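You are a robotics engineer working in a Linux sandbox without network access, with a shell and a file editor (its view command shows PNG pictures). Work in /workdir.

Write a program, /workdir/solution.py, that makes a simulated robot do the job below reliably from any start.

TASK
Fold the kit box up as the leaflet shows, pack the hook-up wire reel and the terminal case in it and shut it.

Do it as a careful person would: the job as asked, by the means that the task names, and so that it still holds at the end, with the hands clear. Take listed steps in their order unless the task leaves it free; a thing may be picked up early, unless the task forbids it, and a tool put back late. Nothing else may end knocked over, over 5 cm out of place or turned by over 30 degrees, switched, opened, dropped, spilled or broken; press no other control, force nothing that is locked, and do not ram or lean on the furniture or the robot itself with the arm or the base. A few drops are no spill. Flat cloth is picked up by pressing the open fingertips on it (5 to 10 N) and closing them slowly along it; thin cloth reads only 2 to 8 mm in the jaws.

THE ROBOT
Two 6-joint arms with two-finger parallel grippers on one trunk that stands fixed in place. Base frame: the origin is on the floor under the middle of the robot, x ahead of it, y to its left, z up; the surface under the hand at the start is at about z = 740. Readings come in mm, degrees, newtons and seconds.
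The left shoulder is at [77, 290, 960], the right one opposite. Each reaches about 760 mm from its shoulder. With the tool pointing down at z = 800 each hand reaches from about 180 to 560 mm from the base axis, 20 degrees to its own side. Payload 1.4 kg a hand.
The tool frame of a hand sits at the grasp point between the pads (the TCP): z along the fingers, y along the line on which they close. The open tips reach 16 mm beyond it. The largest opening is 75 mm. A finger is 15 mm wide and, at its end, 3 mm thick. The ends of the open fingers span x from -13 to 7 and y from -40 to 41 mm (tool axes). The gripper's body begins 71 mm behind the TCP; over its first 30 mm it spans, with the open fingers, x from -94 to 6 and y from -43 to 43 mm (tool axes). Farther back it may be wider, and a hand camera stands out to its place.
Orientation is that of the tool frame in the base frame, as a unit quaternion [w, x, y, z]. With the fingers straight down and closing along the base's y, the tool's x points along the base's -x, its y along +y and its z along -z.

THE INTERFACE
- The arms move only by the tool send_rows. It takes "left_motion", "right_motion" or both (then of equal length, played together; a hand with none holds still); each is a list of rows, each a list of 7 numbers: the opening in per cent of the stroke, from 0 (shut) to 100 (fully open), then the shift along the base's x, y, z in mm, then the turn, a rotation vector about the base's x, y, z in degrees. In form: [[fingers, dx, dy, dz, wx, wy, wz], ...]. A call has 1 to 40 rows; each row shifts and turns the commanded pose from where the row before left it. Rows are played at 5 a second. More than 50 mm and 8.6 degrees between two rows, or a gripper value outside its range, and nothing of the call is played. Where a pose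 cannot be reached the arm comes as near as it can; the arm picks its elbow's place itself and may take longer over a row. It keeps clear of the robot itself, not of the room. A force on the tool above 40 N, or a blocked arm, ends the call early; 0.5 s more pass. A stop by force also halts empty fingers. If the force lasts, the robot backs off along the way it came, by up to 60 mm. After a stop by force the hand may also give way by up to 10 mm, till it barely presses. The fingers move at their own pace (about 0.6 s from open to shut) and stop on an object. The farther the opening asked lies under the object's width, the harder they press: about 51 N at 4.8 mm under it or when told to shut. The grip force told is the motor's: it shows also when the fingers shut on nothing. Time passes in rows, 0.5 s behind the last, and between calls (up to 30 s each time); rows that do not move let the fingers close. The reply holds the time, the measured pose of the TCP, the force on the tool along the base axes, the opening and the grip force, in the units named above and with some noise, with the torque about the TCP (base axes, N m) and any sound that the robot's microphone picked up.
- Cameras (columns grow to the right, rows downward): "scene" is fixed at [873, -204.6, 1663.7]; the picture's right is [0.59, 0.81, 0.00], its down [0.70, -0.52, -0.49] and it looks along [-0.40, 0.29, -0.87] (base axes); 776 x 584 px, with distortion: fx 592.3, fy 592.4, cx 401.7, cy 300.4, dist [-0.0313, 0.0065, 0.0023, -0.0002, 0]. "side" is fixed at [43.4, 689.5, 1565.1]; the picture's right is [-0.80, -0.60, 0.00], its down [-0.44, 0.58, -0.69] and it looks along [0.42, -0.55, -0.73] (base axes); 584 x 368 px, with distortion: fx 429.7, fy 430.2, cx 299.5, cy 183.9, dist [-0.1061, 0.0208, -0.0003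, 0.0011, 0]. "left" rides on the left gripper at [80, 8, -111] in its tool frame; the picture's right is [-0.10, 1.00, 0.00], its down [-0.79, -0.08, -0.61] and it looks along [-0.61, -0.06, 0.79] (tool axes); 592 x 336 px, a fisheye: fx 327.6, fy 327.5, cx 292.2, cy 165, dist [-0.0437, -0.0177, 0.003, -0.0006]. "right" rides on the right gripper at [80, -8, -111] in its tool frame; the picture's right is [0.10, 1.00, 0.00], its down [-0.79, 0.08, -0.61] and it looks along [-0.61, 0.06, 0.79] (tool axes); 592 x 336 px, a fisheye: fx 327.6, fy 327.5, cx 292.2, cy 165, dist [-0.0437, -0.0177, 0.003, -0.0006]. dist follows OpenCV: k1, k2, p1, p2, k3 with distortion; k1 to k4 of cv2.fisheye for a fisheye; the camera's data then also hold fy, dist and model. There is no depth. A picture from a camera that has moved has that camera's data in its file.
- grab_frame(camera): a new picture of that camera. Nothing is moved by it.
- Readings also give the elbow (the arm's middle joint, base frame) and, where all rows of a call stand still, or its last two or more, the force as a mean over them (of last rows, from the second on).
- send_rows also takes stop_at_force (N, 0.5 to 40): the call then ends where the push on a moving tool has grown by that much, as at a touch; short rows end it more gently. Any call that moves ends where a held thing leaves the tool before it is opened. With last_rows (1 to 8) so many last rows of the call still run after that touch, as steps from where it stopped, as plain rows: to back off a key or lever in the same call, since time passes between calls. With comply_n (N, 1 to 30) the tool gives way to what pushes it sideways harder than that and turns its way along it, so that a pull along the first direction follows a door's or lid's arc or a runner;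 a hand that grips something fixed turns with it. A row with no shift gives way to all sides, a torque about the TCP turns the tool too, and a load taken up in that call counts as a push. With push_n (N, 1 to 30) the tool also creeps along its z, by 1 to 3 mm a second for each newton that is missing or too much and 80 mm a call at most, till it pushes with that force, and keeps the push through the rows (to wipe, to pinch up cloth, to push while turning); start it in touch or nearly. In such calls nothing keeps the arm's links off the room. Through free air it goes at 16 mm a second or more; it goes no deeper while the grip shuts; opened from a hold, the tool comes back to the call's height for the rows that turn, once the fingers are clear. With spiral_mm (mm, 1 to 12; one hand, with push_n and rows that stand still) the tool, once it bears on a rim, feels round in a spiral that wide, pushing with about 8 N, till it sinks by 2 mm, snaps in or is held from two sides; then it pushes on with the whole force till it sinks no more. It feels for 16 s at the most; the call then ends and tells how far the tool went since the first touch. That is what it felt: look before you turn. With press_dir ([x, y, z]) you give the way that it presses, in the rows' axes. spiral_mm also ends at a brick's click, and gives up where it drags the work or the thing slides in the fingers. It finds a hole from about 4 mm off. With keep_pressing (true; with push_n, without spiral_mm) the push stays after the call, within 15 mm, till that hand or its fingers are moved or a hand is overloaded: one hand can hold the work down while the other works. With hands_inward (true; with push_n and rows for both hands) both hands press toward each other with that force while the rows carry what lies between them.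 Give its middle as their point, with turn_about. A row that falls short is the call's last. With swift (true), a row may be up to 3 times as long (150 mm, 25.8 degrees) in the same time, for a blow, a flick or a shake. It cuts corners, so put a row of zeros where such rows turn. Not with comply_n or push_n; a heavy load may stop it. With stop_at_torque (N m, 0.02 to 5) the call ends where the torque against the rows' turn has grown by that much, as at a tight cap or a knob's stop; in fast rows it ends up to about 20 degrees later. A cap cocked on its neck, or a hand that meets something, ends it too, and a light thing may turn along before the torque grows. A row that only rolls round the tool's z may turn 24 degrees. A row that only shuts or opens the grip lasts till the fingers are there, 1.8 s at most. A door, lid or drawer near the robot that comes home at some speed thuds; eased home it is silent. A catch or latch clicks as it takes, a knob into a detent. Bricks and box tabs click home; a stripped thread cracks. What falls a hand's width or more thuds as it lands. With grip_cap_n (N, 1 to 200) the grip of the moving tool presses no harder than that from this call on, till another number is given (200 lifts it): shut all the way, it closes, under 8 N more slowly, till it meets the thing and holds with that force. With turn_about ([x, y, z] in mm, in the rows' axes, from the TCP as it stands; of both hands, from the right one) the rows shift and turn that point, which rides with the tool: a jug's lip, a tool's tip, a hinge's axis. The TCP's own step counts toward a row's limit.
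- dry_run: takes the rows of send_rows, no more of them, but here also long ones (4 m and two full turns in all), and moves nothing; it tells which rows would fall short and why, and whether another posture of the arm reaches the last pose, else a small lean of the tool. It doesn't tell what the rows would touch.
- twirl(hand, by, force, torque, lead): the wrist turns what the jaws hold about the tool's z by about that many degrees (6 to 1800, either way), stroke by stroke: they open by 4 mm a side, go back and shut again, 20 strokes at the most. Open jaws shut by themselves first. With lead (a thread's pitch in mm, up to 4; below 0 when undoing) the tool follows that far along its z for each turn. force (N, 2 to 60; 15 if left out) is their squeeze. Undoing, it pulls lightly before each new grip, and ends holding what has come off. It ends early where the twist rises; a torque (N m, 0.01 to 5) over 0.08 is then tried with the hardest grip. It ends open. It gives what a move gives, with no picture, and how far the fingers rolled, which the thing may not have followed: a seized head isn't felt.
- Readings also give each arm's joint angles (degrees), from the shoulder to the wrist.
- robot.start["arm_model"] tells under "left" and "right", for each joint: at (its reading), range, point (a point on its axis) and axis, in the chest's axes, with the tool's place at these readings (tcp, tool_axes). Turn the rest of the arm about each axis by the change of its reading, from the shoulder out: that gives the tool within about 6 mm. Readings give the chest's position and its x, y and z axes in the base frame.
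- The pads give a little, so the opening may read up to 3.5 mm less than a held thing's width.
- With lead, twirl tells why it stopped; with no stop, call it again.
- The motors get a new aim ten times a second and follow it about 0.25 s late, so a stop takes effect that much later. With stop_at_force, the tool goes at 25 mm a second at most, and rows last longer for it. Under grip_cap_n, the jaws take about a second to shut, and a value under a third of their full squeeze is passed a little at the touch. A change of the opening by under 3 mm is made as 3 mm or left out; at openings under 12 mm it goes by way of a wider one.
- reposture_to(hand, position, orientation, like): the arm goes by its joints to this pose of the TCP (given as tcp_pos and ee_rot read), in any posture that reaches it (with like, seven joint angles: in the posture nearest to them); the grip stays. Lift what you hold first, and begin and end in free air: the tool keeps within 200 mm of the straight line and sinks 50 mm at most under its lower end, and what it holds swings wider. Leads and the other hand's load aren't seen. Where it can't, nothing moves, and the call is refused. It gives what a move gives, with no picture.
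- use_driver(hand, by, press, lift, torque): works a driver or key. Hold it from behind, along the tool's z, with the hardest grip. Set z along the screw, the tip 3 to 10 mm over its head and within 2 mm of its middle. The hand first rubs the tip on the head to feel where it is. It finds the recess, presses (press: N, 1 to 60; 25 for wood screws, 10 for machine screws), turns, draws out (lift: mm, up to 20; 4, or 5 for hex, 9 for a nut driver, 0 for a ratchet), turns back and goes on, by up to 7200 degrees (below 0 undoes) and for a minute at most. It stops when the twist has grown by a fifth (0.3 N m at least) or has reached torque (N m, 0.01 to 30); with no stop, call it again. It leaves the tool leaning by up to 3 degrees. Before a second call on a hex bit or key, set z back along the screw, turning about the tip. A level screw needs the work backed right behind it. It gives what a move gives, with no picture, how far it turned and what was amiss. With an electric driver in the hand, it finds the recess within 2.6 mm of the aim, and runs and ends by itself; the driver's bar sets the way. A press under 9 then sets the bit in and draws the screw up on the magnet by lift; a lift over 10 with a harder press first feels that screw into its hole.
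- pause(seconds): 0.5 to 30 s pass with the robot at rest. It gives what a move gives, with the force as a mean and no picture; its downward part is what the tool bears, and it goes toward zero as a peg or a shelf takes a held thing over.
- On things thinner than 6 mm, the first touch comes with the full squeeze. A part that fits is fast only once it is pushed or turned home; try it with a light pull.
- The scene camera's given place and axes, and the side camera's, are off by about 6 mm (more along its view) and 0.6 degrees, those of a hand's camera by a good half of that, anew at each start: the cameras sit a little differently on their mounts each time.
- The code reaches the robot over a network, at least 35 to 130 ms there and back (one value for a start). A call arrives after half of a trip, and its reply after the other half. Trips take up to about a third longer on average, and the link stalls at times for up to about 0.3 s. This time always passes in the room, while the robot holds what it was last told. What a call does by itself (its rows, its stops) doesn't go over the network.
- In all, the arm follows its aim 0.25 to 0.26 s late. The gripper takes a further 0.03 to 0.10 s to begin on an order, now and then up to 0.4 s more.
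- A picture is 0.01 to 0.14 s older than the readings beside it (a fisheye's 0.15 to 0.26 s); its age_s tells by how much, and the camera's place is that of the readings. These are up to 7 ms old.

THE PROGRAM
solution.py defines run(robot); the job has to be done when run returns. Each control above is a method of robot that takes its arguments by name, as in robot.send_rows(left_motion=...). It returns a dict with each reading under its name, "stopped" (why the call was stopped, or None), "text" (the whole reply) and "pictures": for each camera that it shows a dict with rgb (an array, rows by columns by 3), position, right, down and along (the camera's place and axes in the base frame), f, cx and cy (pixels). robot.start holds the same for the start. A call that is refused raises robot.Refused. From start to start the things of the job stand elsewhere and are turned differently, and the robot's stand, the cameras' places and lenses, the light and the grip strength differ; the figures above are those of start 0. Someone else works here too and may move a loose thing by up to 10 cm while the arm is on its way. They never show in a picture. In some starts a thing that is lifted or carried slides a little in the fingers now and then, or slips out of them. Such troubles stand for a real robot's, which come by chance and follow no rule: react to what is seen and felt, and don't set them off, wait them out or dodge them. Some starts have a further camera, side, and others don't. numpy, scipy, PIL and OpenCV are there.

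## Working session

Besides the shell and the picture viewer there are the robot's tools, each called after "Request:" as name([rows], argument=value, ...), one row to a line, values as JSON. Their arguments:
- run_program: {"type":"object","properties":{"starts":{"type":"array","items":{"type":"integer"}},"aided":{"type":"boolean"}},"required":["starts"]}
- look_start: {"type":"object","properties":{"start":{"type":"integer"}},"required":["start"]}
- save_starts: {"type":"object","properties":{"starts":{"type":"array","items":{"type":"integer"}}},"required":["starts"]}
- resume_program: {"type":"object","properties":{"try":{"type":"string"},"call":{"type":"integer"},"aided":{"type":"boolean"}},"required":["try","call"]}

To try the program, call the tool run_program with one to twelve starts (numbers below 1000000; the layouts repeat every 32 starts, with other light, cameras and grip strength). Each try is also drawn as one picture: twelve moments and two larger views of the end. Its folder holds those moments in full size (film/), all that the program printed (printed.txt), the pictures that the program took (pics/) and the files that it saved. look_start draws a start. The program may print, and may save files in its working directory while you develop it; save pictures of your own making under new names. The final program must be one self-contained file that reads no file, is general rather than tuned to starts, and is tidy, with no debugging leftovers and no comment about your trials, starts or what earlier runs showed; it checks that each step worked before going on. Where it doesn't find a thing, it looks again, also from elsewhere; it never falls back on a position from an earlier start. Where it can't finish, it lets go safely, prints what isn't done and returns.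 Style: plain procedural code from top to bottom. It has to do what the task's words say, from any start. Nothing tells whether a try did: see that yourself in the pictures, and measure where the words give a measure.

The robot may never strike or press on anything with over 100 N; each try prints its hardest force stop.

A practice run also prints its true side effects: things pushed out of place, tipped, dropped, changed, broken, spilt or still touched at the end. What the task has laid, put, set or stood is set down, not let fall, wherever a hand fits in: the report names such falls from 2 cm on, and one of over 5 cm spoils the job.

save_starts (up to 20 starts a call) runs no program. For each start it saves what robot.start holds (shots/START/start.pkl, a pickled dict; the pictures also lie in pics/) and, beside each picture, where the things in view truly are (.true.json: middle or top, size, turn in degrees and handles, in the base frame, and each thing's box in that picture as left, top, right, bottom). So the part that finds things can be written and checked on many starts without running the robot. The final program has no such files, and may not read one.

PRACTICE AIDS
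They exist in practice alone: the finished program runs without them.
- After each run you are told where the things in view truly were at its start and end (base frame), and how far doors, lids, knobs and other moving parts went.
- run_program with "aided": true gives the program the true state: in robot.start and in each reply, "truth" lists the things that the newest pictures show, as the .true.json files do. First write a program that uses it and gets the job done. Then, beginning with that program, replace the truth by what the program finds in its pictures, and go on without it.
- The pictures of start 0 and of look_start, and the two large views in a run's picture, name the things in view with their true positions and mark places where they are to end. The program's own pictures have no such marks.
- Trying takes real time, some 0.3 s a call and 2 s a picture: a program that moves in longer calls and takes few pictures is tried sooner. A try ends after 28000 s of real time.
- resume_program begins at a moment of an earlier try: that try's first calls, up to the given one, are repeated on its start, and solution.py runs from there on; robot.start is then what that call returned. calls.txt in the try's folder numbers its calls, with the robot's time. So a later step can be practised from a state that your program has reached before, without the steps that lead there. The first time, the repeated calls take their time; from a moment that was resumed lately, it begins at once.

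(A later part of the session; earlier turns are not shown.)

```bash
cd /workdir && sed -n 1,420p task.py
```

```text
from core import *

REEL, CASE = "hook-up wire reel", "terminal case"


def part(side, name):
    return f"{NAME[side]} {name}"


def lean(out=0, back=0, roll=0):
    """Tool axes for the left hand: its top leans out to its own side and back toward the robot,
    and its body is rolled toward the other hand."""
    return rx(-out) @ ry(-back) @ rz(-roll) @ DOWN


def corner_drop(R, width=0):
    """How far the lowest corner of the fingertips lies under their middle."""
    return 5.5 * abs(R[2, 0]) + (width / 2 + 3) * abs(R[2, 1])


def park(h):
    return way(vec(280, 300, 930), DOWN, 75, side=h, frame=ROOM)


def raised(h, mm):
    p, R, width, _ = here(h)
    return p + [0, 0, mm], R, width, np.zeros(6)


def lift_off(h):
    move({h: [raised(h, 0), raised(h, 90)]})
    resync(h)


def bench(x, rightmost=-75):
    """The box's place at a distance x: as near the middle as the clutter on the table leaves room for box and hands."""
    ys = np.arange(rightmost, 31, 5)
    u, v = S.clutter[:, 0] - x, S.clutter[:, 1] - ys[:, None]
    in_the_way = (u < 300) & (v > -290) & (v < np.interp(u, [140, 160, 250, 270], [180, 140, 140, 100]))
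    return vec(x, ys[np.argmin(in_the_way.sum(1) + abs(ys + 15) / 10)], 0)


# ---------------------------------------------------------------- looking round

def find_blank():
    """Looks over the table with both hands, and gives the pictures."""
    cams = []
    S.x[BOX] = 420, 0, 0
    doubt_box(100, 30)
    for spot in ((280, 300, 930), (260, 130, 980)):
        move({h: [way(vec(*spot), DOWN, 75, side=h, frame=ROOM)] for h in NAME}, speed=35, rest=1)
        cams += [picture(h) for h in NAME]
    pose, score = max((search(cam, box_marks(), S.x[BOX], (180, 270, 60), (18, 18, 7.5)) for cam in cams), key=lambda found: found[1])
    if score < 0.4:
        raise Setback("the blank isn't to be seen")
    S.x[BOX] = pose
    for h in NAME:
        look(h, WIDE)
    S.overview = cams


def survey():
    """Sees the blank from several sides with each hand, to learn where the hands really are."""
    frame = vec(*np.clip(S.x[BOX][:2], (380, -25), (410, 0)), TABLE), np.eye(3)
    for h in NAME:
        move({-h: [park(-h)], h: [way(vec(0, 0, 150), lean(back=10), 75, side=h, frame=frame)]}, speed=35, rest=1)
        find_fingertips(look(h, WIDE))
        for p, R in (((-30, 40, 90), lean(20, 0, 80)), ((20, 0, 70), lean(8, 25, -20)), ((-40, 0, 70), lean(25, 10, 30))):
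            move({h: [way(vec(*p), R, 75, side=h, frame=frame)]}, speed=35, spin=8, rest=1)
            find_fingertips(look(h))
    move({h: [park(h)] for h in NAME}, speed=35)


def map_clutter():
    """Notes the spots of the table that no picture shows as free."""
    spots = grid((450, 760, 10), (-380, 220, 10), (TABLE, TABLE, 1))
    free = np.max([seen_at(cam, cam["table"] + cam["card"], spots[None])[0] for cam in S.overview], 0) > 0.4
    for pose in S.item.values():
        free |= np.linalg.norm(spots[:, :2] - pose[:2], axis=1) < 60
    S.clutter = spots[~free]
    note(f"clutter {len(S.clutter)} bench {bench(345)} {bench(448)}")


# ---------------------------------------------------------------- the reel and the case

def ring(radius):
    around = np.arange(0, 360, 20)
    return np.c_[radius * cos(around), radius * sin(around), np.full(len(around), 18)]


def frame_of(u, v):
    points = grid((-u, u, u / 2), (-v, v, v / 3), (18, 18, 1))
    return points[(abs(points[:, 0]) > u - 1) | (abs(points[:, 1]) > v - 1)]


MARKS = {REEL: [(ring(22.5), "white", 1), (ring(29.5), "white", -1), (ring(22.5), "red", -2)],
         CASE: [(frame_of(13.5, 22.5), "white", 0.5), (frame_of(18, 27), "red", 0.5), (frame_of(18, 27), "white", -0.3)]}
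THICKNESS = {REEL: 52, CASE: 40}


def seek_item(name, cams, middle, span):
    """Where an item lies (x, y, turn), or None."""
    pose, score = max((search(cam, MARKS[name], vec(*middle[:2], 0), (*span, 90 * (name == CASE)), (4, 4, 12)) for cam in cams),
                      key=lambda found: found[1])
    return vec(*pose[:2], (pose[2] + 90) % 180 - 90) if score > 0.5 else None


def find_item(name, cams):
    S.item[name] = seek_item(name, cams, (390, 0), (160, 500))
    return S.item[name] is not None


def over_item(h, pose, width, height, down=0):
    """A waypoint with the jaws across an item's short side."""
    return way(vec(0, 0, 5.5 + height), lean(out=12, roll=90), width, (0, 0, -down), side=h, frame=(vec(*pose[:2], TABLE), rz(pose[2])))


def handy(h, pose, free):
    """An item's pose with the turn that suits the wrist: any turn if that is free, else its own or the opposite one."""
    bearing = np.arctan2(h * pose[1] - 290, pose[0] - 77) / RAD
    return vec(*pose[:2], h * (max(0, bearing + 35) if free else (h * pose[2] - bearing + 15) % 180 + bearing - 15))


def pick(h, name):
    """Looks at an item from close by, takes it and lifts it a little."""
    pose = S.item[name]
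    move({h: [over_item(h, handy(h, pose, True), 75, 120)]}, speed=35, spin=8, rest=1)
    for height, span in ((65, 130), (30, 40)):
        pose = seek_item(name, [picture(h)], pose, (span, span))
        if pose is None:
            raise Setback(f"the {name} isn't where it was")
        S.item[name] = pose = handy(h, pose, name == REEL)
        note(f"{name} {pose}")
        move({h: [over_item(h, pose, 75, height)]}, spin=8, rest=1)
    move({h: [over_item(h, pose, 75, 0)]}, speed=8, rest=1)
    move({h: [over_item(h, pose, THICKNESS[name] - 12, 0)]}, rest=4)
    move({h: [over_item(h, pose, THICKNESS[name] - 12, 15)]}, speed=10, carrying=True)
    check_held(h, name)


def check_held(h, name):
    if abs(width_of(h) - THICKNESS[name] + 2) > 5:
        raise Setback(f"the {name} isn't in the hand")


def put(h, name, pose, floor, height):
    """Carries the held item at a height to a pose, and sets it down."""
    grip = THICKNESS[name] - 12
    move({h: [raised(h, height - 15), over_item(h, pose, grip, height)]}, spin=8, carrying=True)
    check_held(h, name)
    move({h: [over_item(h, pose, grip, floor + 10)]}, speed=12, carrying=True)
    move({h: [over_item(h, pose, grip, floor), over_item(h, pose, grip, floor, 2)]}, speed=4, rest=1, carrying=True)
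    move({h: [over_item(h, pose, THICKNESS[name] + 16, floor, 1)]}, rest=2)
    move({h: [over_item(h, pose, THICKNESS[name] + 16, 40), over_item(h, pose, THICKNESS[name] + 16, 110)]}, speed=18, rest=1)
    S.item[name] = pose


def find_items():
    S.item = {}
    for name in (REEL, CASE):
        if not find_item(name, S.overview):
            raise Setback(f"the {name} isn't to be seen")
        note(f"{name} {S.item[name]}")


def clear_items():
    """Moves the reel and the case out of the way of the blank and the hands."""
    for name in (REEL, CASE):
        x, y, _ = S.item[name]
        h = LEFT if y > S.x[BOX][1] else RIGHT
        aside = max(h * bench(345)[1], h * bench(448)[1], h * S.x[BOX][1] - 15) + 235
        if h * y < aside - 10 or x > 345:
            pick(h, name)
            put(h, name, handy(h, vec(300, h * (aside + 15)), True), 0, 30)
            move({h: [park(h)]}, speed=35, spin=8)


def pack(name):
    h = LEFT if S.item[name][1] > S.x[BOX][1] else RIGHT
    move({-h: [park(-h)]}, speed=35, spin=8)
    pick(h, name)
    origin, B = box_frame()
    put(h, name, vec(*(origin + B @ vec(-5, 32 * h, 0))[:2], S.x[BOX][2]), 3, 68)
    probe("packed")


def pack_reel():
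    pack(REEL)


def pack_case():
    pack(CASE)


# ---------------------------------------------------------------- the tray

def centre_blank():
    """Slides the blank under two fingertips to where both hands reach all of it."""
    def finger(h, spot, height, force=(0, 0, 0)):
        away = spot - S.arm[h].points[0]
        R = turn(unit([away[1], -away[0], 0]) * np.interp(np.linalg.norm(away[:2]), [300, 500], [8, 26])) @ DOWN
        return way(spot + [0, 0, height + corner_drop(R)], R, 0, force, frame=ROOM)

    for _ in range(16):
        (origin, B), off = box_frame(), bench(345) - S.x[BOX]
        if np.linalg.norm(off[:2]) < 7 and abs(off[2]) < 4:
            return
        grips = {h: vec(np.clip(385 - origin[0], -35, 30), 85 * h, 3) for h in NAME}
        spots = {h: origin + B @ g for h, g in grips.items()}
        off *= min(1, 35 / max(np.linalg.norm([*off[:2], 0] + (rz(off[2]) - np.eye(3)) @ B @ g) for g in grips.values()))
        shifts = {h: [*off[:2], 0] + (rz(off[2]) - np.eye(3)) @ B @ g for h, g in grips.items()}
        ends = {h: spots[h] + shifts[h] * (1.25 + 8 / (np.linalg.norm(shifts[h]) + 2)) for h in NAME}
        pull = {h: 3.5 * shifts[h] / (np.linalg.norm(shifts[h]) + 2) - [0, 0, 6] for h in NAME}
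        move({h: [finger(h, spots[h], 60), finger(h, spots[h], 10)] for h in NAME})
        move({h: [finger(h, spots[h], 0), finger(h, spots[h], 0, pull[h]), finger(h, ends[h], 0, pull[h]),
                  finger(h, ends[h], 0)] for h in NAME}, speed=6)
        move({h: [finger(h, ends[h], 90)] for h in NAME}, rest=1)
        S.x[BOX] += off
        doubt_box(8, 3)
        look(LEFT, WIDE)
        look(RIGHT)
    raise Setback("the blank doesn't slide into reach")


def press_base(h, force, aside=16):
    """Holds the base down with the shut fingertips."""
    R = lean(out=28, back=10)
    spot = vec(3, aside, 3 + corner_drop(R))
    move({h: [way(spot + [0, 0, 80], R, 0, side=h), way(spot + [0, 0, 10], R, 0, side=h)]})
    move({h: [way(spot, R, 0, side=h), way(spot, R, 0, (0, 0, -force), side=h)]}, speed=5)


def set_after(angle):
    """The angle that a crease springs back to from a fold this far."""
    return 0.55 * (angle - 10)


def on_side(angle, r):
    """A point on the left side's outer face, and the directions along it and across it."""
    radial, normal = vec(0, cos(angle), sin(angle)), vec(0, -sin(angle), cos(angle))
    return vec(0, 81.5, 1.5) + r * radial - 1.5 * normal, radial, normal


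def prise_side(h):
    """Lifts a flat side by the friction of one pad on its edge, till its crease takes a set."""
    R = lean(out=8)

    def pad(angle, push=0, lift=0, gap=0, height=0):
        point, radial, normal = on_side(angle, 48 + gap)
        return way(point + [0, 0, height], R, 40, lift * normal - push * radial, 1, side=h)

    move({h: [pad(0, gap=8, height=70), pad(0, gap=8, height=14)]}, rest=1)
    look(h)
    move({h: [pad(0, 0, -2.5, gap=8), pad(0, 1, -2.5), pad(0, 11.5, -2), pad(7, 11.5, 2), pad(14, 11.5, 4), pad(21, 11.5, 6),
              pad(27, 11.5, 6), pad(33, 10.4, 4.8)]}, speed=5)
    probe("prised")
    move({h: [pad(15, 3.8), pad(12, gap=12)]}, speed=5)
    expect(part(h, "side"), 12, 6)
    move({h: [pad(12, gap=12, height=30)]}, rest=1)
    look(h, WIDE)


def bend_side(h, goal, hold=0):
    """Bends a side that stands clear of the table over to an angle, suiting the push to how far the finger trails."""
    R, start = lean(out=25), fold(part(h, "side"))
    depth = min(16, (on_side(start, 48)[0][2] - 1.5) / cos(25))

    def pad(angle, force, gap=0):
        point, radial, normal = on_side(angle, 48)
        point = point - depth * (vec(0, sin(25), cos(25)) if angle < 65 else radial)
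        force *= np.interp(angle, [55, 70], [1 - depth / 48, 1])
        return way(point + [0, gap, 0], R, 35, force * (normal - radial * np.interp(angle, [10, 30, 60], [1.2, 0.6, 0])), 1, side=h)

    move({h: [pad(start, 0, gap=12)]}, speed=10)
    angle, force, yields = start, 162 / (48 - depth), max(0, start) / 0.55 + 10
    for end in [a for a in (100, 125) if a < goal] + [goal]:
        arc = np.linspace(angle, end, int((end - angle) / 10) + 2)[1:]
        move({h: [pad(a, force * min(1, (a - start) / (yields - start))) for a in arc]}, speed=7, rest=1)
        trail = -lag(h) @ box_frame()[1].T @ unit(here(h)[3][:3])
        note(f"swing {end:.0f} force {force:.1f} trail {trail:.1f}", h)
        if abs(trail) > 15:
            raise Setback("the finger has lost the side")
        angle, force = end, max(0.3, force + 0.1 * trail)
    if hold:
        move({h: [pad(goal, hold)]}, ramp=2)
        S.robot.pause(seconds=7)
    probe("over")
    back = set_after(goal) * (1.16 if hold else 1)
    move({h: [pad(a, 180 / (48 - depth) * (a - back) / (goal - back)) for a in np.linspace(goal, back, 5)[1:]] + [pad(back - 8, 0, gap=12)]}, speed=12)
    expect(part(h, "side"), back, 5)


def view_side(h):
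    move({h: [raised(h, 30), way(vec(0, 110, 90), lean(out=35, roll=80), 75, side=h)]}, spin=8, rest=1)
    doubt_box(2, 1)
    look(h, WIDE)


def fold_side(h):
    move({h: [way(vec(0, 130, 110), lean(out=8), 40, side=h)]})
    press_base(-h, 18)
    prise_side(h)
    bend_side(h, 70)
    look(h, WIDE)
    bend_side(h, 142, hold=11)
    view_side(h)
    lift_off(-h)


def fold_sides():
    for h in (LEFT, RIGHT):
        fold_side(h)


def bulge(R, normal, rise):
    """How far the shut fingers stand out from their tips' middle toward a wall that reaches up by rise."""
    corners = np.array([[x, y, 0] for x in (-5.5, 5.5) for y in (-3, 3)]) @ R.T
    edges = np.array([[-0.76, 0, -1], [-0.76, 0, -1], [0, -0.28, -1], [0, 0.28, -1]]) @ R.T
    return (np.r_[corners, corners + edges * (rise - corners[:, 2:]) / edges[:, 2:]] @ normal).max()


def push_ear(h, end):
    """Swings the ear at the front (end=-1) or back (end=1) of a side inward.

    The finger begins low on the ear, where it doesn't tip the side over."""
    name = part(h, "front ear" if end < 0 else "back ear")
    start = fold(name)

    def tip(angle, force, gap=0, height=0):
        R = lean(out=np.interp(angle, [40, 130], [30, 10]), back=np.interp(angle, [20, 80], [12, 33] if end < 0 else [15, 0]),
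                 roll=15 * (end > 0))
        radial, normal = vec(end * cos(angle), -sin(angle), 0), vec(-end * sin(angle), -cos(angle), 0)
        z = np.interp(angle, [0, 30, 70, 100], [9, 15, 26, 29] if end < 0 else [9, 13, 19, 22])
        point = vec(63.3 * end, 82, z + height) + 45 * radial - (1.5 + bulge(R, normal, 45 - z) + gap) * normal
        return way(point, R, 0, force * (normal + radial * np.interp(angle, [90, 120], [0, 0.6])), side=h)

    move({h: [tip(start, 0, 15, 60), tip(start, 0, 15, 10), tip(start, 0, 10)]}, speed=15, spin=8)
    move({h: [tip(a, 2 if a < 30 else 1.2) for a in (10, 25, 40, 50, 65, 75, 90, 100, 110, 120, 130, 140) if a > start]}, speed=7, rest=1)
    S.robot.pause(seconds=6)
    probe("held")
    move({h: [tip(a, 0) for a in (120, 98, 83)] + [tip(83, 0, 6, 50)]}, speed=12)
    expect(name, 84, 6)


def right_side(h):
    """Stands a side upright again that its ears have drawn outward."""
    R = lean(out=30, back=12)
    move({h: [way(vec(-15, 110, 80), R, 0, side=h), way(vec(-15, 110, 36), R, 0, side=h)]}, speed=15, spin=8)
    move({h: [way(vec(-15, 85, 36), R, 0, (0, -2.5, 0), side=h)]}, speed=7, rest=1)
    move({h: [way(vec(-15, 105, 40), R, 0, side=h)]}, speed=10)


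def fold_ears(end):
    for h in (RIGHT, LEFT):
        move({h: [way(vec(0, 130, 110), lean(out=27), 0, side=h)]})
        press_base(-h, 14)
        push_ear(h, end)
        right_side(h)
        view_side(h)
        lift_off(-h)


def back_ears():
    fold_ears(1)


def front_ears():
    fold_ears(-1)


def shift_tray(h, to):
    """Takes the tray by one side and sets it down elsewhere."""
    out = 90 - fold(part(h, "side"))

    def jaws(width, height=0):
        return way(vec(0, 81.5 + (20 + height) * sin(out), 20 + height), lean(out=out, back=10), width, side=h)

    move({-h: [park(-h)], h: [jaws(26, 100)]}, spin=8)
    move({h: [jaws(26, 50)]}, rest=1)
    look(h)
    move({h: [jaws(26)]}, speed=10)
    move({h: [jaws(0)]}, rest=4)
    lifted = jaws(0, 3)
    S.x[BOX] = to
    move({h: [lifted, jaws(0, 3), jaws(0)]}, speed=8, rest=1)
    move({h: [jaws(26), jaws(26), jaws(26, 10), jaws(26, 100)]}, rest=1)
    doubt_box(3, 2)
    look(h, WIDE)


def shift_last():
    shift_tray(RIGHT, bench(410, -25))


def shift_out():
    shift_tray(RIGHT, bench(425))


def tip_tray():
    """Tips the tray forward by one side, so that the table starts the front wall's fold."""
    h, out = RIGHT, 90 - fold("right side")
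    grip, crease = vec(-42, 81.5 + 14 * sin(out), 14), vec(-66.6, 81.5, 1.5)

    def tipped(angle, width=0, force=0, torque=0, height=0):
        Q = ry(-angle)
        lever, F = Q @ (grip - crease), vec(0, 0, -force)
        return way(crease + lever + [0, height * sin(out), height], Q @ ry(12) @ lean(out=out), width, F,
                   torque=np.cross(-lever / 1000, F) - [0, torque, 0], side=h)

    move({-h: [park(-h)], h: [tipped(0, 26, height=110)]}, spin=8)
    move({h: [tipped(0, 26, height=50)]}, rest=1)
    look(h)
    move({h: [tipped(0, 26)]}, speed=10)
    move({h: [tipped(0)]}, rest=4)
    probe("pinched")
    move({h: [tipped(0, 0, 10)] + [tipped(a, 0, 10, 0.3) for a in (10, 18, 25, 38, 45)]}, spin=4, rest=1)
    probe("tipped")
    move({h: [tipped(a, 0, 3) for a in np.linspace(45, 0, 7)] + [tipped(0, height=3)]}, spin=5)
    S.x[BOX] = bench(448)
    move({h: [tipped(0, height=3), tipped(0)]}, speed=6, rest=1)
```

```bash
cd /workdir && sed -n 420,800p task.py; cat dev.py; cat solution.py; cat exp.py
```

```text
    move({h: [tipped(0, height=3), tipped(0)]}, speed=6, rest=1)
    move({h: [tipped(0, 26), tipped(0, 26), tipped(0, 26, height=10), way(vec(-50, 70, 120), lean(out=15, back=10), 75, side=h)]}, rest=1)
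    expect("front wall", 20, 5)
    doubt_box(4, 2)
    look(h, WIDE)


ACROSS = lean(out=27, roll=90)


def on_inner(wall, top, inner, r):
    """A point on the inner wall's outer face, and the direction into that face."""
    slopes = np.cumsum([wall, top, inner])
    normal = vec(sin(slopes[2]), 0, cos(slopes[2]))
    return vec(-66.6 - cos(slopes) @ [48, 6.9, r], 22, 1.5 + sin(slopes) @ [48, 6.9, r]) - 1.5 * normal, normal


def roll_front():
    """Raises the front wall, rolls its top over the ears and squeezes the inner wall against it."""
    h, start = LEFT, fold("front wall")

    def tip(wall, top, inner, force, width=52, gap=0, height=0):
        slope = wall + top + inner
        tilt = np.interp(slope, [20, 60, 170, 240], [14, 22, 18, 3])
        point, normal = on_inner(wall, top, inner, 30)
        if slope < 85:
            point = on_inner(wall, top, inner, 44.5)[0] + 14.5 * vec(sin(tilt - 17), 0, -cos(tilt - 17))
        radial = vec(-normal[2], 0, normal[0])
        point = point + [-np.interp(slope, [160, 200], [3, 0]) - gap, 0, height + 2 * (slope > 130)]
        return way(point, ry(-tilt) @ ACROSS, width, force * (normal - radial * np.interp(slope, [20, 65], [1.1, 0])), 1, side=h)

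    def jaws(width, z=14, down=0):
        return way(vec(-68.5 + max(width, 11) / 2, 22, z), lean(out=20, roll=90), width, (0, 0, -down), side=h)

    move({h: [way(vec(-120, 60, 120), ACROSS, 14, side=h)]}, spin=8)
    press_base(-h, 19, 28)
    move({h: [tip(start, 0, 0, 0, 14, gap=8, height=60), tip(start, 0, 0, 0, 14, gap=8)]}, speed=15)
    for stages in ([(start, 0, 0, 0, 14), (start + 10, 4, 4, 1.3, 14), (45, 8, 8, 2.3, 14), (60, 8, 8, 2.3, 14), (75, 8, 8, 2.4, 14), (88, 8, 8, 2.7, 26)],
                   [(90, 15, 10, 4.2, 38), (90, 35, 12, 4.2)], [(90, 55, 12, 4.2), (90, 75, 12, 4.2)],
                   [(90, 92, 14, 4.5)], [(90, 93, 30, 4.5, 48), (90, 93, 50, 4.5, 40)]):
        move({h: [tip(*stage) for stage in stages]}, speed=5, rest=1)
        probe(str(stages[-1]))
    lift_off(-h)
    move({-h: [park(-h)]})
    move({h: [jaws(38, 24, 2), jaws(36, 14, 2)]}, speed=4, spin=4, rest=1)
    probe("deep")
    move({h: [jaws(24, down=2), jaws(16, down=2), jaws(0)]}, speed=2, rest=4)
    move({h: [jaws(0)]}, rest=4, grip_cap_n=18)
    probe("squeezed")
    move({h: [jaws(0, down=28)]}, rest=3)
    probe("down")
    move({h: [jaws(0, 10)]}, rest=2, grip_cap_n=200)
    move({h: [jaws(30, 10)]}, rest=2)
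    move({h: [jaws(30, 110)]}, rest=1)
    resync(h)
    for name, angle in (("front wall", 90), ("wall top", 77), ("inner wall", 103), ("left side", 89), ("right side", 89),
                        ("left front ear", 90), ("right front ear", 90)):
        expect(name, angle, 3)
    doubt_box(6, 3)
    look(h, WIDE)


def click_front():
    """Presses the wall's top till the inner wall's tabs click into their slots."""
    h = LEFT

    def tip(z, down=0):
        return way(vec(-61, 0, z), lean(out=12, roll=90), 0, (0, 0, -down), side=h)

    move({h: [tip(110), tip(65)]}, spin=8)
    move({h: [tip(53), tip(52, 20)]}, speed=4, rest=3)
    probe("pressed")
    move({h: [tip(52), tip(110)]})
    for name in ("front wall", "wall top", "inner wall"):
        expect(name, 90, 1)


# ---------------------------------------------------------------- the lid

WALL, LID = 50, 46


def on_lid(h, name, spot, R, wall, lid, tab, width, force=(0, 0, 0), bend=0, tilt=0, off=0, finger=0):
    """A waypoint that rides on the lid, a wing or the flap; spot is given on the flat blank's left half, R for the upright lid."""
    k, angles = PARTS.index(name), np.zeros(len(PARTS))
    angles[[k, PARTS.index("back wall"), PARTS.index("lid")]] = tab, wall, lid
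    Rs, ts = panel_frames(angles)
    R = Rs[k] @ ry(90) @ R
    return way(ts[k] + Rs[k] @ spot - off * R[:, 2], R, width, force, finger, bend * Rs[k] @ CREASE_AXIS[k] - [0, tilt, 0], side=h)


def on_wing(h, wall, lid, wing, width, **load):
    return on_lid(h, "left lid wing", vec(198, 102, 0), lean(out=44, roll=90), wall, lid, wing, width, **load)


def clamp(h, wing, push=0, spare=0, off=0, width=None, wall=WALL, lid=LID):
    """The near fingertip on a wing's outer face and the far finger behind the lid."""
    tip = vec(186.5, 77 + 29 * cos(wing) + 4 * sin(wing), 29 * sin(wing) - 1.5 * cos(wing))
    width = max(0, tip[2] + 1.5 + spare) if width is None else width
    return on_lid(h, "lid", tip, lean(out=68, roll=90), wall, lid, 0, width, (0, -push, 0), off=off, finger=-1)


def raise_back():
    """One hand lifts the tray by a side; the other reaches under the lid, swings it up and keeps hold of a wing."""
    h = RIGHT

    def holder(width, height=0, down=0):
        return way(vec(-28, 81.5, 24 + height), lean(back=20), width, (0, 0, -down), side=-h)

    def hook(wall, push, off=0, height=0):
        slope = wall + 3 * push
        R = rz(np.interp(slope, [0, 45, 90], [30, 20, 0])) @ lean(out=np.interp(slope, [0, 45, 90], [120, 85, 45]), roll=90)
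        p, *rest = on_lid(h, "left lid wing", vec(200, 117, -1.5), R, wall, 3 * push, 2 * push, 45, push * vec(-sin(slope), 0, cos(slope)),
                          off=off - 18, finger=1)
        return (p + [0, 0, height], *rest)

    move({h: [park(h)], -h: [holder(26, 100)]}, spin=8)
    move({-h: [holder(26, 45)]}, rest=1)
    look(-h)
    move({-h: [holder(26)]}, speed=10)
    move({-h: [holder(0)]}, rest=4)
    lifted = holder(0, 15)
    S.x[BOX] = bench(375, -55)
    move({-h: [lifted, holder(0, 48)]}, speed=10, rest=1)
    probe("lifted")
    move({h: [hook(0, 0, off=40, height=110), hook(0, 0, off=35, height=48)]}, spin=8)
    move({h: [hook(0, 0, height=36)]}, speed=10, rest=1)
    probe("under")
    move({h: [hook(5, 1.5, height=26), hook(14, 2.6)], -h: [holder(0, 26), holder(0)]}, speed=6)
    move({-h: [holder(0, down=10)]}, rest=1)
    move({h: [hook(wall, 2) for wall in (31, 38, 45, 56, 63, 70, 76, 83, 90)]}, speed=12, rest=1)
    probe("up")
    move({h: [on_wing(h, 90, 2, 0, 10, finger=1, force=(-2, 0, 0)), on_wing(h, 90, 2, 0, 0, force=(-1, 0, -2))]}, rest=4)
    probe("pinched")
    move({-h: [holder(0), holder(26), holder(26), holder(26, 10), way(vec(-50, 130, 150), lean(out=15, back=15), 50, side=-h)]}, rest=1)
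    expect("back wall", 88, 3)
    expect("lid", 2, 3)
    doubt_box(3, 2)
    look(-h, WIDE)


def fold_wing(h, holder):
    """Twists a wing over, then squeezes it flat on the lid so that it springs back to a right angle."""
    arc = np.linspace(0, 131, 10)[1:]
    move({h: [on_wing(h, WALL, LID, a, 0, force=(1, 0, -1.5), bend=0.16) for a in arc], -h: [holder((-1, 0, -1.5))] * len(arc)}, rest=1)
    probe("twisted")
    S.robot.pause(seconds=6)
    move({h: [on_wing(h, WALL, LID, a, 0) for a in (115, 96, 78)], -h: [holder((0, 0, -1.5))] * 3})
    move({h: [on_wing(h, WALL, LID, 78, 24, off=off) for off in (0, 0, 45)]}, speed=15)
    move({h: [clamp(h, 55, spare=10, off=40), clamp(h, 70, spare=7, off=10)]}, spin=8, rest=1)
    probe("regrip")
    stages = (78, 0.5, 7), (90, 2, 5), (110, 3.5, 3), (125, 2.5, 0), (140, 1.5, 0), (155, 0.5, 0)
    for pair in zip(stages[::2], stages[1::2]):
        move({h: [clamp(h, *stage) for stage in pair], -h: [holder((0, -stage[1], -1.5)) for stage in pair]}, speed=5, rest=1)
    move({h: [clamp(h, 170, width=8), clamp(h, 176, width=0)], -h: [holder((0, 0, -1.5))] * 2}, rest=4)
    probe("squeezed")


def fold_wings():
    h = LEFT
    move({h: [way(vec(40, 190, 190), lean(out=38, roll=90), 50), on_wing(h, 88, 2, 0, 50, off=55)]}, spin=8)
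    move({h: [on_wing(h, 88, 2, 0, 50)]}, speed=12)
    move({h: [on_wing(h, 88, 2, 0, 0)]}, rest=4)
    probe("both")
    move({h: [on_wing(h, wall, lid, 0, 0, force=(0.3, 0, -3.5), tilt=0.1) for wall, lid in ((80, 15), (70, 35), (64, 55), (58, 76))] for h in NAME},
         speed=10, spin=5, rest=1)
    probe("creased")
    S.robot.pause(seconds=6)
    move({h: [on_wing(h, WALL, lid, 0, 0) for lid in (60, LID)] for h in NAME}, speed=10, spin=5, rest=1)
    probe("rest")
    fold_wing(LEFT, lambda force: on_wing(RIGHT, WALL, LID, -6, 0, force=force))
    fold_wing(RIGHT, lambda force: clamp(LEFT, 176, -force[1], width=0))


def unclamp(h):
    move({h: [clamp(h, a, spare=3) for a in (160, 140, 120, 100)] + [clamp(h, 95, spare=14, off=off) for off in (10, 60)]}, speed=10, rest=1)


def view_lid():
    move({h: [way(vec(-40, 130, 200), lean(out=10, back=25), 75, side=h)] for h in NAME}, spin=8, rest=1)
    doubt_box(5, 3)
    for h in NAME:
        resync(h)
        look(h, WIDE)


def fold_flap():
    h, shares = LEFT, np.linspace(0, 1, 8)[1:]

    def flap(share, angle, width=0, **load):
        return on_lid(h, "lid flap", vec(250, 32, 0), lean(out=50, roll=90), WALL - 16 * share, LID - 18 * share, angle, width, **load)

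    def holder(share):
        return clamp(-h, 176, width=0, wall=WALL - 16 * share, lid=LID - 18 * share)

    unclamp(h)
    move({h: [flap(0, 0, 50, off=90), flap(0, 0, 50, off=50)]}, spin=8)
    move({h: [flap(0, 0, 50)]}, speed=12)
    move({h: [flap(0, 0)]}, rest=4)
    probe("flap pinched")
    move({h: [flap(t, 110 * t, bend=0.22) for t in shares], -h: [holder(t) for t in shares]}, spin=5, rest=1)
    probe("twisted")
    S.robot.pause(seconds=6)
    move({h: [flap(0.5, 87), flap(0, 64)], -h: [holder(0.5), holder(0)]}, spin=5)
    move({h: [flap(0, 64, 30, off=off) for off in (0, 0, 0, 70)]}, speed=15, rest=1)
    move({h: [flap(0, 20, 30, off=110)]}, spin=8)
    unclamp(-h)
    for name, angle in (("back wall", 46), ("lid", 45), ("left lid wing", 103), ("right lid wing", 103), ("lid flap", 63)):
        expect(name, angle, 6)
    view_lid()


def lid_point(wall, lid, flap, along, down=0):
    """A point on the outer face of the lid or, with down, of its flap; and the direction into that face."""
    slopes = np.cumsum([wall, lid, flap])
    slope = slopes[2] if down else slopes[1]
    normal = vec(-sin(slope), 0, cos(slope))
    return vec(66.6 + cos(slopes) @ [48, along, down], 0, 1.5 + sin(slopes) @ [48, along, down]) - 1.5 * normal, normal


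def bracket(wall, lid, forward=0, down=0, along=46, gap=0, aside=0):
    """The open right hand with one finger behind the back wall and the other on the lid."""
    on_top, normal = lid_point(wall, lid, 0, along)
    rear, front = vec(72.1 + 42 * cos(wall), 20, 44 * sin(wall) - 2), on_top - 4.5 * normal + [0, 1, 0]
    y = unit(rear - front)
    z = unit([0, y[2], -y[1]])
    push, press = forward * vec(-1, -0.15, 0), down * normal
    return way((rear + front) / 2 + [gap, aside, 0], np.c_[np.cross(y, z), y, z], min(75, np.linalg.norm(rear - front)), push + press,
               torque=np.cross((rear - front) / 2000, push - press), side=RIGHT)


def lower_lid():
    """Stands the back wall up and lowers the lid half way, while the left hand keeps the box from sliding."""
    wall, lid = fold("back wall"), fold("lid")

    def backstop(push=0, gap=0, height=0):
        return way(vec(-70.5 - gap, -10, 30 + height), ry(-43) @ lean(out=15, roll=90), 0, (push, 0, 0))

    move({LEFT: [backstop(gap=16, height=70), backstop(gap=12)],
          RIGHT: [way(vec(60, 170, 130), lean(out=50), 60, side=RIGHT), bracket(wall, lid, along=37, gap=20, aside=110)]}, spin=8)
    move({LEFT: [backstop()], RIGHT: [bracket(wall, lid, along=37, gap=14)]}, speed=15, rest=1)
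    for stages in ([(wall, lid, 0, 0, 37), (58, lid, 1.3, 0, 37), (72, lid, 2, 0, 40)], [(82, lid, 2.6, 0, 44), (88, lid + 2, 3, 0, 46)],
                   [(87, 56, 2, 0.9, 54)], [(85, 66, 0.5, 1.2, 56)]):
        move({RIGHT: [bracket(*stage) for stage in stages], LEFT: [backstop(stage[2] + 0.4 * stage[3]) for stage in stages]}, speed=6, rest=1)
        probe(str(stages[-1]))
    move({LEFT: [backstop(), backstop(gap=8)], RIGHT: [bracket(85, 66, 0, 1.2, 56)] * 2}, speed=4, rest=1)
    move({LEFT: [backstop(gap=18, height=25), way(vec(-105, 4, 75), ry(-15) @ lean(out=40, roll=90), 0)]}, spin=8, rest=1)
    expect("back wall", 87, 3)
    expect("lid", 66, 6)
    expect("lid flap", fold("lid flap"), 2)
    doubt_box(3, 3)
    look(LEFT, WIDE)
    look(RIGHT)


def tuck_flap():
    """Presses the flap in behind the front wall and the lid down on it."""
    wall, lid, flap = fold("back wall"), fold("lid"), fold("lid flap")
    R, high = ry(-35) @ lean(out=30, roll=90), 157 - wall

    def press(flap, lid, force=0, gap=0):
        point, normal = lid_point(wall, lid, flap, 123, 25)
        down = np.interp(flap, [65, 95], [25, 12])
        return way(point - (3.5 + gap) * normal + [0, 8, 0], R, 0, force * vec(cos(down), -0.15, -sin(down)))

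    move({LEFT: [press(flap, lid, gap=25), press(flap, lid, gap=8)]}, speed=10, spin=8, rest=1)
    for stages in ([(flap, lid, 0), (flap + 10, lid, 2)], [(90, high, 3.8)], [(104, high, 5.3)], [(104, high + 7, 5.3)]):
        move({LEFT: [press(*stage) for stage in stages],
              RIGHT: [bracket(85, angle, 0.8 * force, 1.2 + 0.3 * max(0, angle - high)) for _, angle, force in stages]}, speed=4, rest=1)
        probe(str(stages[-1]))
    move({LEFT: [press(100, high + 7), press(100, high + 7, gap=25)], RIGHT: [bracket(87, 80, 0, 5)] * 2}, speed=6, rest=1)
    probe("off")
    move({RIGHT: [bracket(89, 88, 0, 6)]}, speed=3, spin=2, rest=2)
    probe("pressed")
    S.robot.pause(seconds=6)
    move({RIGHT: [bracket(89, 90), bracket(89, 80, gap=10)]}, rest=2)
    lift_off(RIGHT)
    for name in ("back wall", "lid", "lid flap", "left lid wing", "right lid wing", "left back ear", "right back ear"):
        expect(name, 90, 4)
    view_lid()


def finish():
    move({h: [park(h)] for h in NAME}, spin=8)
    probe("end")


STEPS = [find_blank, survey, find_items, map_clutter, clear_items, centre_blank, fold_sides, back_ears, shift_out, front_ears, tip_tray, roll_front, click_front,
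         raise_back, fold_wings, fold_flap, shift_last, pack_reel, pack_case, lower_lid, tuck_flap, finish]


def probe(tag):
    pass


def note(*a):
    pass
"""dev harness: logging, checkpoints, truth"""
import pickle,os,sys,time,traceback,copy
import numpy as np, cv2
import core
from core import *
np.set_printoptions(precision=1,suppress=True,linewidth=250)
D=SimpleNamespace(n=0,truth={},tn={},cams=[],t0=time.time())
def say(*a):
    with open('out.txt','a') as f: print(*a,file=f)
class Proxy:
    def __init__(s,r): s.r=r; s.start=r.start; s.Refused=r.Refused
    def __getattr__(s,k):
        f=getattr(s.r,k)
        def g(**kw):
            r=f(**kw); D.n+=1
            for t in r.get('truth',[]) if k=='grab_frame' else []: D.truth[t['name']]=t; D.tn[t['name']]=D.n
            if k!='grab_frame':
                extra=[l[:260] for l in r['text'].split('\n') if not l.startswith(('time','left_','right_','chest','left joints','right joints','stops so far'))]
                if extra: say(f'[{D.n}] !!',extra)
            return r
        return g
def short(p): return ''.join(w[0] for w in p.split())
def tangles(since=0):
    return {n[8:]:t['now'] for n,t in D.truth.items() if 'now' in t and D.tn[n]>=since}
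def tbox():
    b=D.truth['kit box']; return np.array([*b['centre'][:2],b['yaw']+90])
def truth(*cams,tag=''):
    n0=D.n+1
    for c in cams or ('scene',): keep(core.picture(c),tag)
    b=D.truth.get('kit box',{})
    T={short(k):v for k,v in sorted(tangles(n0).items())}; T['box']=(*b.get('centre'),b.get('yaw',0)+90,b.get('tilt'))
    say(f'      T',' '.join(f'{k}={v}' for k,v in T.items() if np.abs(np.subtract(v,D.said.get(k,0))).max()>0.7)); D.said.update({k:v for k,v in T.items() if np.abs(np.subtract(v,D.said.get(k,0))).max()>0.7})
def keep(cam,tag):
    c={k:v for k,v in cam.items() if k not in('soft','rgb')}
    D.cams.append(dict(n=D.n,tag=tag,cam=c,x=S.x.copy(),P=S.P.copy(),slack={h:a.slack.copy() for h,a in S.arm.items()},ang=tangles(D.n),truth={k:v for k,v in D.truth.items() if D.tn[k]==D.n},reply={k:v for k,v in S.reply.items() if k not in('pictures','truth','text','arm_model')}))
def show(tag,*hs):
    o=f'[{D.n}] {tag}'; c,B=box_frame()
    for h in hs:
        p,R=true_pose(h,read_joints(h))
        o+=f' {NAME[h][0]}: tip{B.T@(p-c)} lag{lag(h)} F{B.T@np.array(S.reply[NAME[h]+"_contact_force"])} w{width_of(h)}'
    say(o)
def use_truth(box=False):
    for p,a in tangles().items(): expect(p,a,0.5)
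    if box:
        for i,v in enumerate(tbox()): believe(30+i,v,0.7)
def checkpoint(name):
    st={k:v for k,v in vars(S).items() if k not in('robot','reply')}
    st['reply']={k:v for k,v in S.reply.items() if k not in('pictures','truth')}
    pickle.dump((D.n,st,D.truth,D.tn),open(f'ck_{name}.pkl','wb')); say(f'== checkpoint {name} call {D.n} t={S.reply["time"]} cpu={time.process_time():.0f}')
def run_steps(robot,steps,resume=None,stop=None):
    robot=Proxy(robot); names=[f.__name__ for f in steps]; first=0
    if resume:
        run,name=resume[:2]; D.n,st,D.truth,D.tn=pickle.load(open(f'/workdir/runs/{run}/ck_{name}.pkl','rb')); vars(S).update(st); S.robot=robot
        first=names.index(resume[2]) if len(resume)>2 else names.index(name)+1
    else:
        set_up(robot)
        for t in robot.start.get('truth',[]): D.truth[t['name']]=t; D.tn[t['name']]=0
    try:
        for f in steps[first:]:
            f(); checkpoint(f.__name__)
            if f.__name__==stop: break
    except Exception as e: say("FAILED",repr(e),[f"{f.name}:{f.lineno}" for f in traceback.extract_tb(e.__traceback__)][1:])
    pickle.dump((D.cams,S.arm),open('cams.pkl','wb'))
def draw(cam,eye,axes,angles,s=2):
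    im=cv2.resize(cam['rgb'][...,::-1],None,fx=s,fy=s,interpolation=cv2.INTER_CUBIC)
    for p in edges_in_view(cam,eye,axes,angles).px: cv2.circle(im,tuple(np.int32((p+.5)*s*16-8)),18,(0,0,255),-1,shift=4)
    return im
def hook(task):
    """logs every look; with D.fix the true crease angles replace the seen ones"""
    def lk(h,*a,**kw):
        x0,P0=S.x.copy(),S.P.copy(); cam=core.look(h,*a,**kw); keep(cam,'look'); D.cams[-1].update(x0=x0,P0=P0)
        T=tangles(D.n); sd=np.sqrt(np.diag(S.P))[FOLD]
        o=' '.join(f'{short(p)}={fold(p):.0f}~{sd[k]:.0f}/{T.get(p,"?")}' for k,p in enumerate(PARTS) if sd[k]>0.6 or abs(fold(p)-T.get(p,fold(p)))>1 or np.sqrt(np.diag(P0))[FOLD][k]>2)
        say(f'[{D.n}]   look {NAME[h][0]} {len(cam["matched"])}/{len(cam["expected"])} off{share_off_box(cam):.2f} box',S.x[BOX],'err',S.x[BOX]-tbox() if D.tn.get('kit box')==D.n else '',o)
        if D.fix:
            for p,a in T.items():
                if abs(fold(p)-a)>1: expect(p,a,0.5)
        return cam
    def probe(tag): show(tag,*[h for h in NAME if S.arm[h].wrench[2]>-13 and true_pose(h,S.arm[h].q)[0][2]<920]); truth('scene',tag=tag)
    def pic(h):
        cam=core.picture(h); keep(cam,'pic'); say('      items',[(D.truth[k]['centre'],D.truth[k]['yaw']+90,D.truth[k]['tilt']) for k in (task.REEL,task.CASE) if D.tn.get(k)==D.n]); return cam
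    task.picture=pic; task.look=lk; task.probe=probe; task.note=lambda t,*h: show('  '+t,*h)
D.fix=False; D.strict=True; D.said={}
import sys; sys.path.insert(0,'/workdir')
from dev import *
import task, exp
hook(task)
def run(robot):
    run_steps(robot,[exp.touches],resume=('051_start0','centre_blank','touches'))
import task
from task import *
from dev import show, truth, say, keep, D, use_truth
def zs(h,tag):
    p,R=true_pose(h,read_joints(h)); tip=p+R@vec(0,h*width_of(h)/2,0); o,B=box_frame()
    say(tag,NAME[h],'outer tip',B.T@(tip-o),'F',S.reply[NAME[h]+'_contact_force'])
def touches():
  for h in (RIGHT,LEFT):
    R = lean(out=8)
    def pad(angle, push=0, lift=0, gap=0, height=0):
        point, radial, normal = on_side(angle, 48 + gap)
        return way(point + [0, 0, height], R, 40, lift * normal - push * radial, 1, side=h)
    move({h: [way(vec(0, 130, 110), lean(out=8), 40, side=h)]})
    press_base(-h, 18); show('press',-h)
    move({h: [pad(0, gap=8, height=70), pad(0, gap=8, height=14)]}, rest=1)
    task.look(h)
    for d in (0,2.5,5,8):
        move({h: [pad(0, 0, -d, gap=8)]},speed=5,rest=1); zs(h,f'down{d}')
    for a in ((0, 1, -2.5), (0, 11.5, -2), (7, 11.5, 2), (14, 11.5, 4), (21, 11.5, 6), (27, 11.5, 6)):
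        move({h:[pad(*a)]},speed=5,rest=1); zs(h,str(a)); truth(NAME[h])
    move({h: [pad(15, 3.8), pad(12, gap=12)]}, speed=5)
    move({h: [pad(12, gap=12, height=60)]}, rest=1); lift_off(-h)
```

```bash
cd /workdir && cat log.py last.sh
```

```text
"""log.py RUN [from_checkpoint] [to] [width] [grep]: prints a run's log"""
import sys,re,glob
a=sys.argv[1:]+['']*5
for d in [d for r in a[0].split(',') for d in sorted(glob.glob(f'/workdir/runs/{r}' if '_' in r else f'/workdir/runs/{r}_*'))]:
    try: t=open(d+'/out.txt').read()
    except OSError: continue
    t=t.replace('\n      T',' T').replace('\n      items',' it'); t=re.sub(r'\[ +','[',t); t=re.sub(r' +',' ',t); t=re.sub(r'\.(?=[ \]])','',t).replace('.0,',',').replace('.0]',']').replace('.0)',')')
    if a[1] and 'checkpoint '+a[1] in t: t=t[t.index('checkpoint '+a[1]):].split('\n',1)[1]
    elif a[1] and a[1]!='-': print(d[14:],'never reached'); continue
    if a[2] and 'checkpoint '+a[2] in t: t=t[:t.index('checkpoint '+a[2])+len(a[2])+21]
    print('#',d[14:]); print('\n'.join(l[:int(a[3] or 200)] for l in t.split('\n') if re.search(a[4],l)))
#!/bin/bash
d=/workdir/runs/$(ls /workdir/runs | tail -1); echo $d; python3 -c "
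import sys,re
t=open('$d/out.txt').read().replace('\n      T',' T'); t=re.sub(r'\[ +','[',t); t=re.sub(r' +',' ',t)
print('\n'.join(l[:${1:-250}] for l in t.split('\n')))"
```

```bash
cd /workdir && ls old; grep -n "press_base\|def hold_base" old/*7.py | head -20; python3 log.py 051_start18 front_ears "" 260
```

```text
an1.py
an2.py
an3.py
an4.py
an5.py
an6.py
an7.py
cal.pkl
calx.npy
core7.py
exp4.py
exp7.py
fit.pkl
g1.py
g2.py
g3.py
g4.py
geo.py
kin.py
lib.py
task7.py
vis.py
old/exp7.py:65:    press_base(-h, force=20)
old/task7.py:76:def press_base(h, force=18):
old/task7.py:186:        press_base(-h)
old/task7.py:243:        press_base(-h, force=14)
old/task7.py:255:    press_base(-h, force=20)
# 051_start18
[198] look r 86/217 off0.00 box [426 -68.9 -0.5] err [8 5.1 0.5] ls=89~0/86.4 rs=87~0/86.1 lfe=84~6/82.7 rfe=87~1/81.3 lbe=83~0/84.5 rbe=84~0/85.7
[200] pinched r: tip[-45.1 -80.7 13.1] lag[-3.1 1.4 -0.9] F[-0.4 -0.3 3 ] w2.2 T lfe=82.7 ls=86.4 rs=87.3 box=(418, -73, 741, -1, 0)
[202] tipped r: tip[-57 -80.2 27.3] lag[1 1.9 -0.5] F[1.8 0.3 8.3] w2.2 T bw=-0.8 fw=45.3 ls=85.3 rfe=83.8 box=(399, -73, 789, -1, 45)
[207] look r 156/302 off0.00 box [452.9 -64.4 -1.8] err [10.9 8.6 -0.8] ls=89~0/85.3 rs=87~0/86.2 lfe=86~1/82.0 rfe=87~1/80.8 lbe=82~0/84.4 rbe=84~0/85.7 fw=17~4/19.8
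== checkpoint tip_tray call 207 t=404.3 cpu=27
[212] (88, 8, 8, 2.7, 26) l: tip[-76.7 22.7 79 ] lag[0.3 0.7 -2.3] F[-3.6 0.5 0.5] w25.6 T bw=0.1 fw=90.6 iw=7.1 lfe=90.8 ls=83.1 rfe=90.9 rs=82.3 wt=9.3 box=(442, -73, 741, -1, 0)
[214] (90, 35, 12, 4.2) l: tip[-68.2 22.6 67.7] lag[1.1 0.6 -2.5] F[-1.7 0.4 3.6] w51.8 T fw=92.0 iw=12.9 lfe=106.0 rfe=103.8 wt=38.4
[216] (90, 75, 12, 4.2) l: tip[-66.9 21.9 67.2] lag[-10.2 -0.1 18.3] F[-10 5.9 18.6] w51.5 T fw=91.1 iw=9.9 lfe=96.4 rfe=96.2 wt=44.0
[218] !! ['stopped in row 4 (left hand): the force on the tool passed its limit at 40 N (the readings are from after the stop); the commanded pose is now the measured one']
Traceback (most recent call last):
 File "/workdir/dev.py", line 60, in run_steps
 f(); checkpoint(f.__name__)
 ~^^
 File "/workdir/task.py", line 460, in roll_front
 move({h: [tip(*stage) for stage in stages]}, speed=5, rest=1)
 ~~~~^^^^^^^^^^^^^^^^^^^^^^^^^^^^^^^^^^^^^^^^^^^^^^^^^^^^^^^^^
 File "/workdir/core.py", line 342, in move
 raise Setback(trouble)
core.Setback: stopped in row 4 (left hand): the force on the tool passed its limit at 40 N (the readings are from after the stop); the commanded pose is now the measured one
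```

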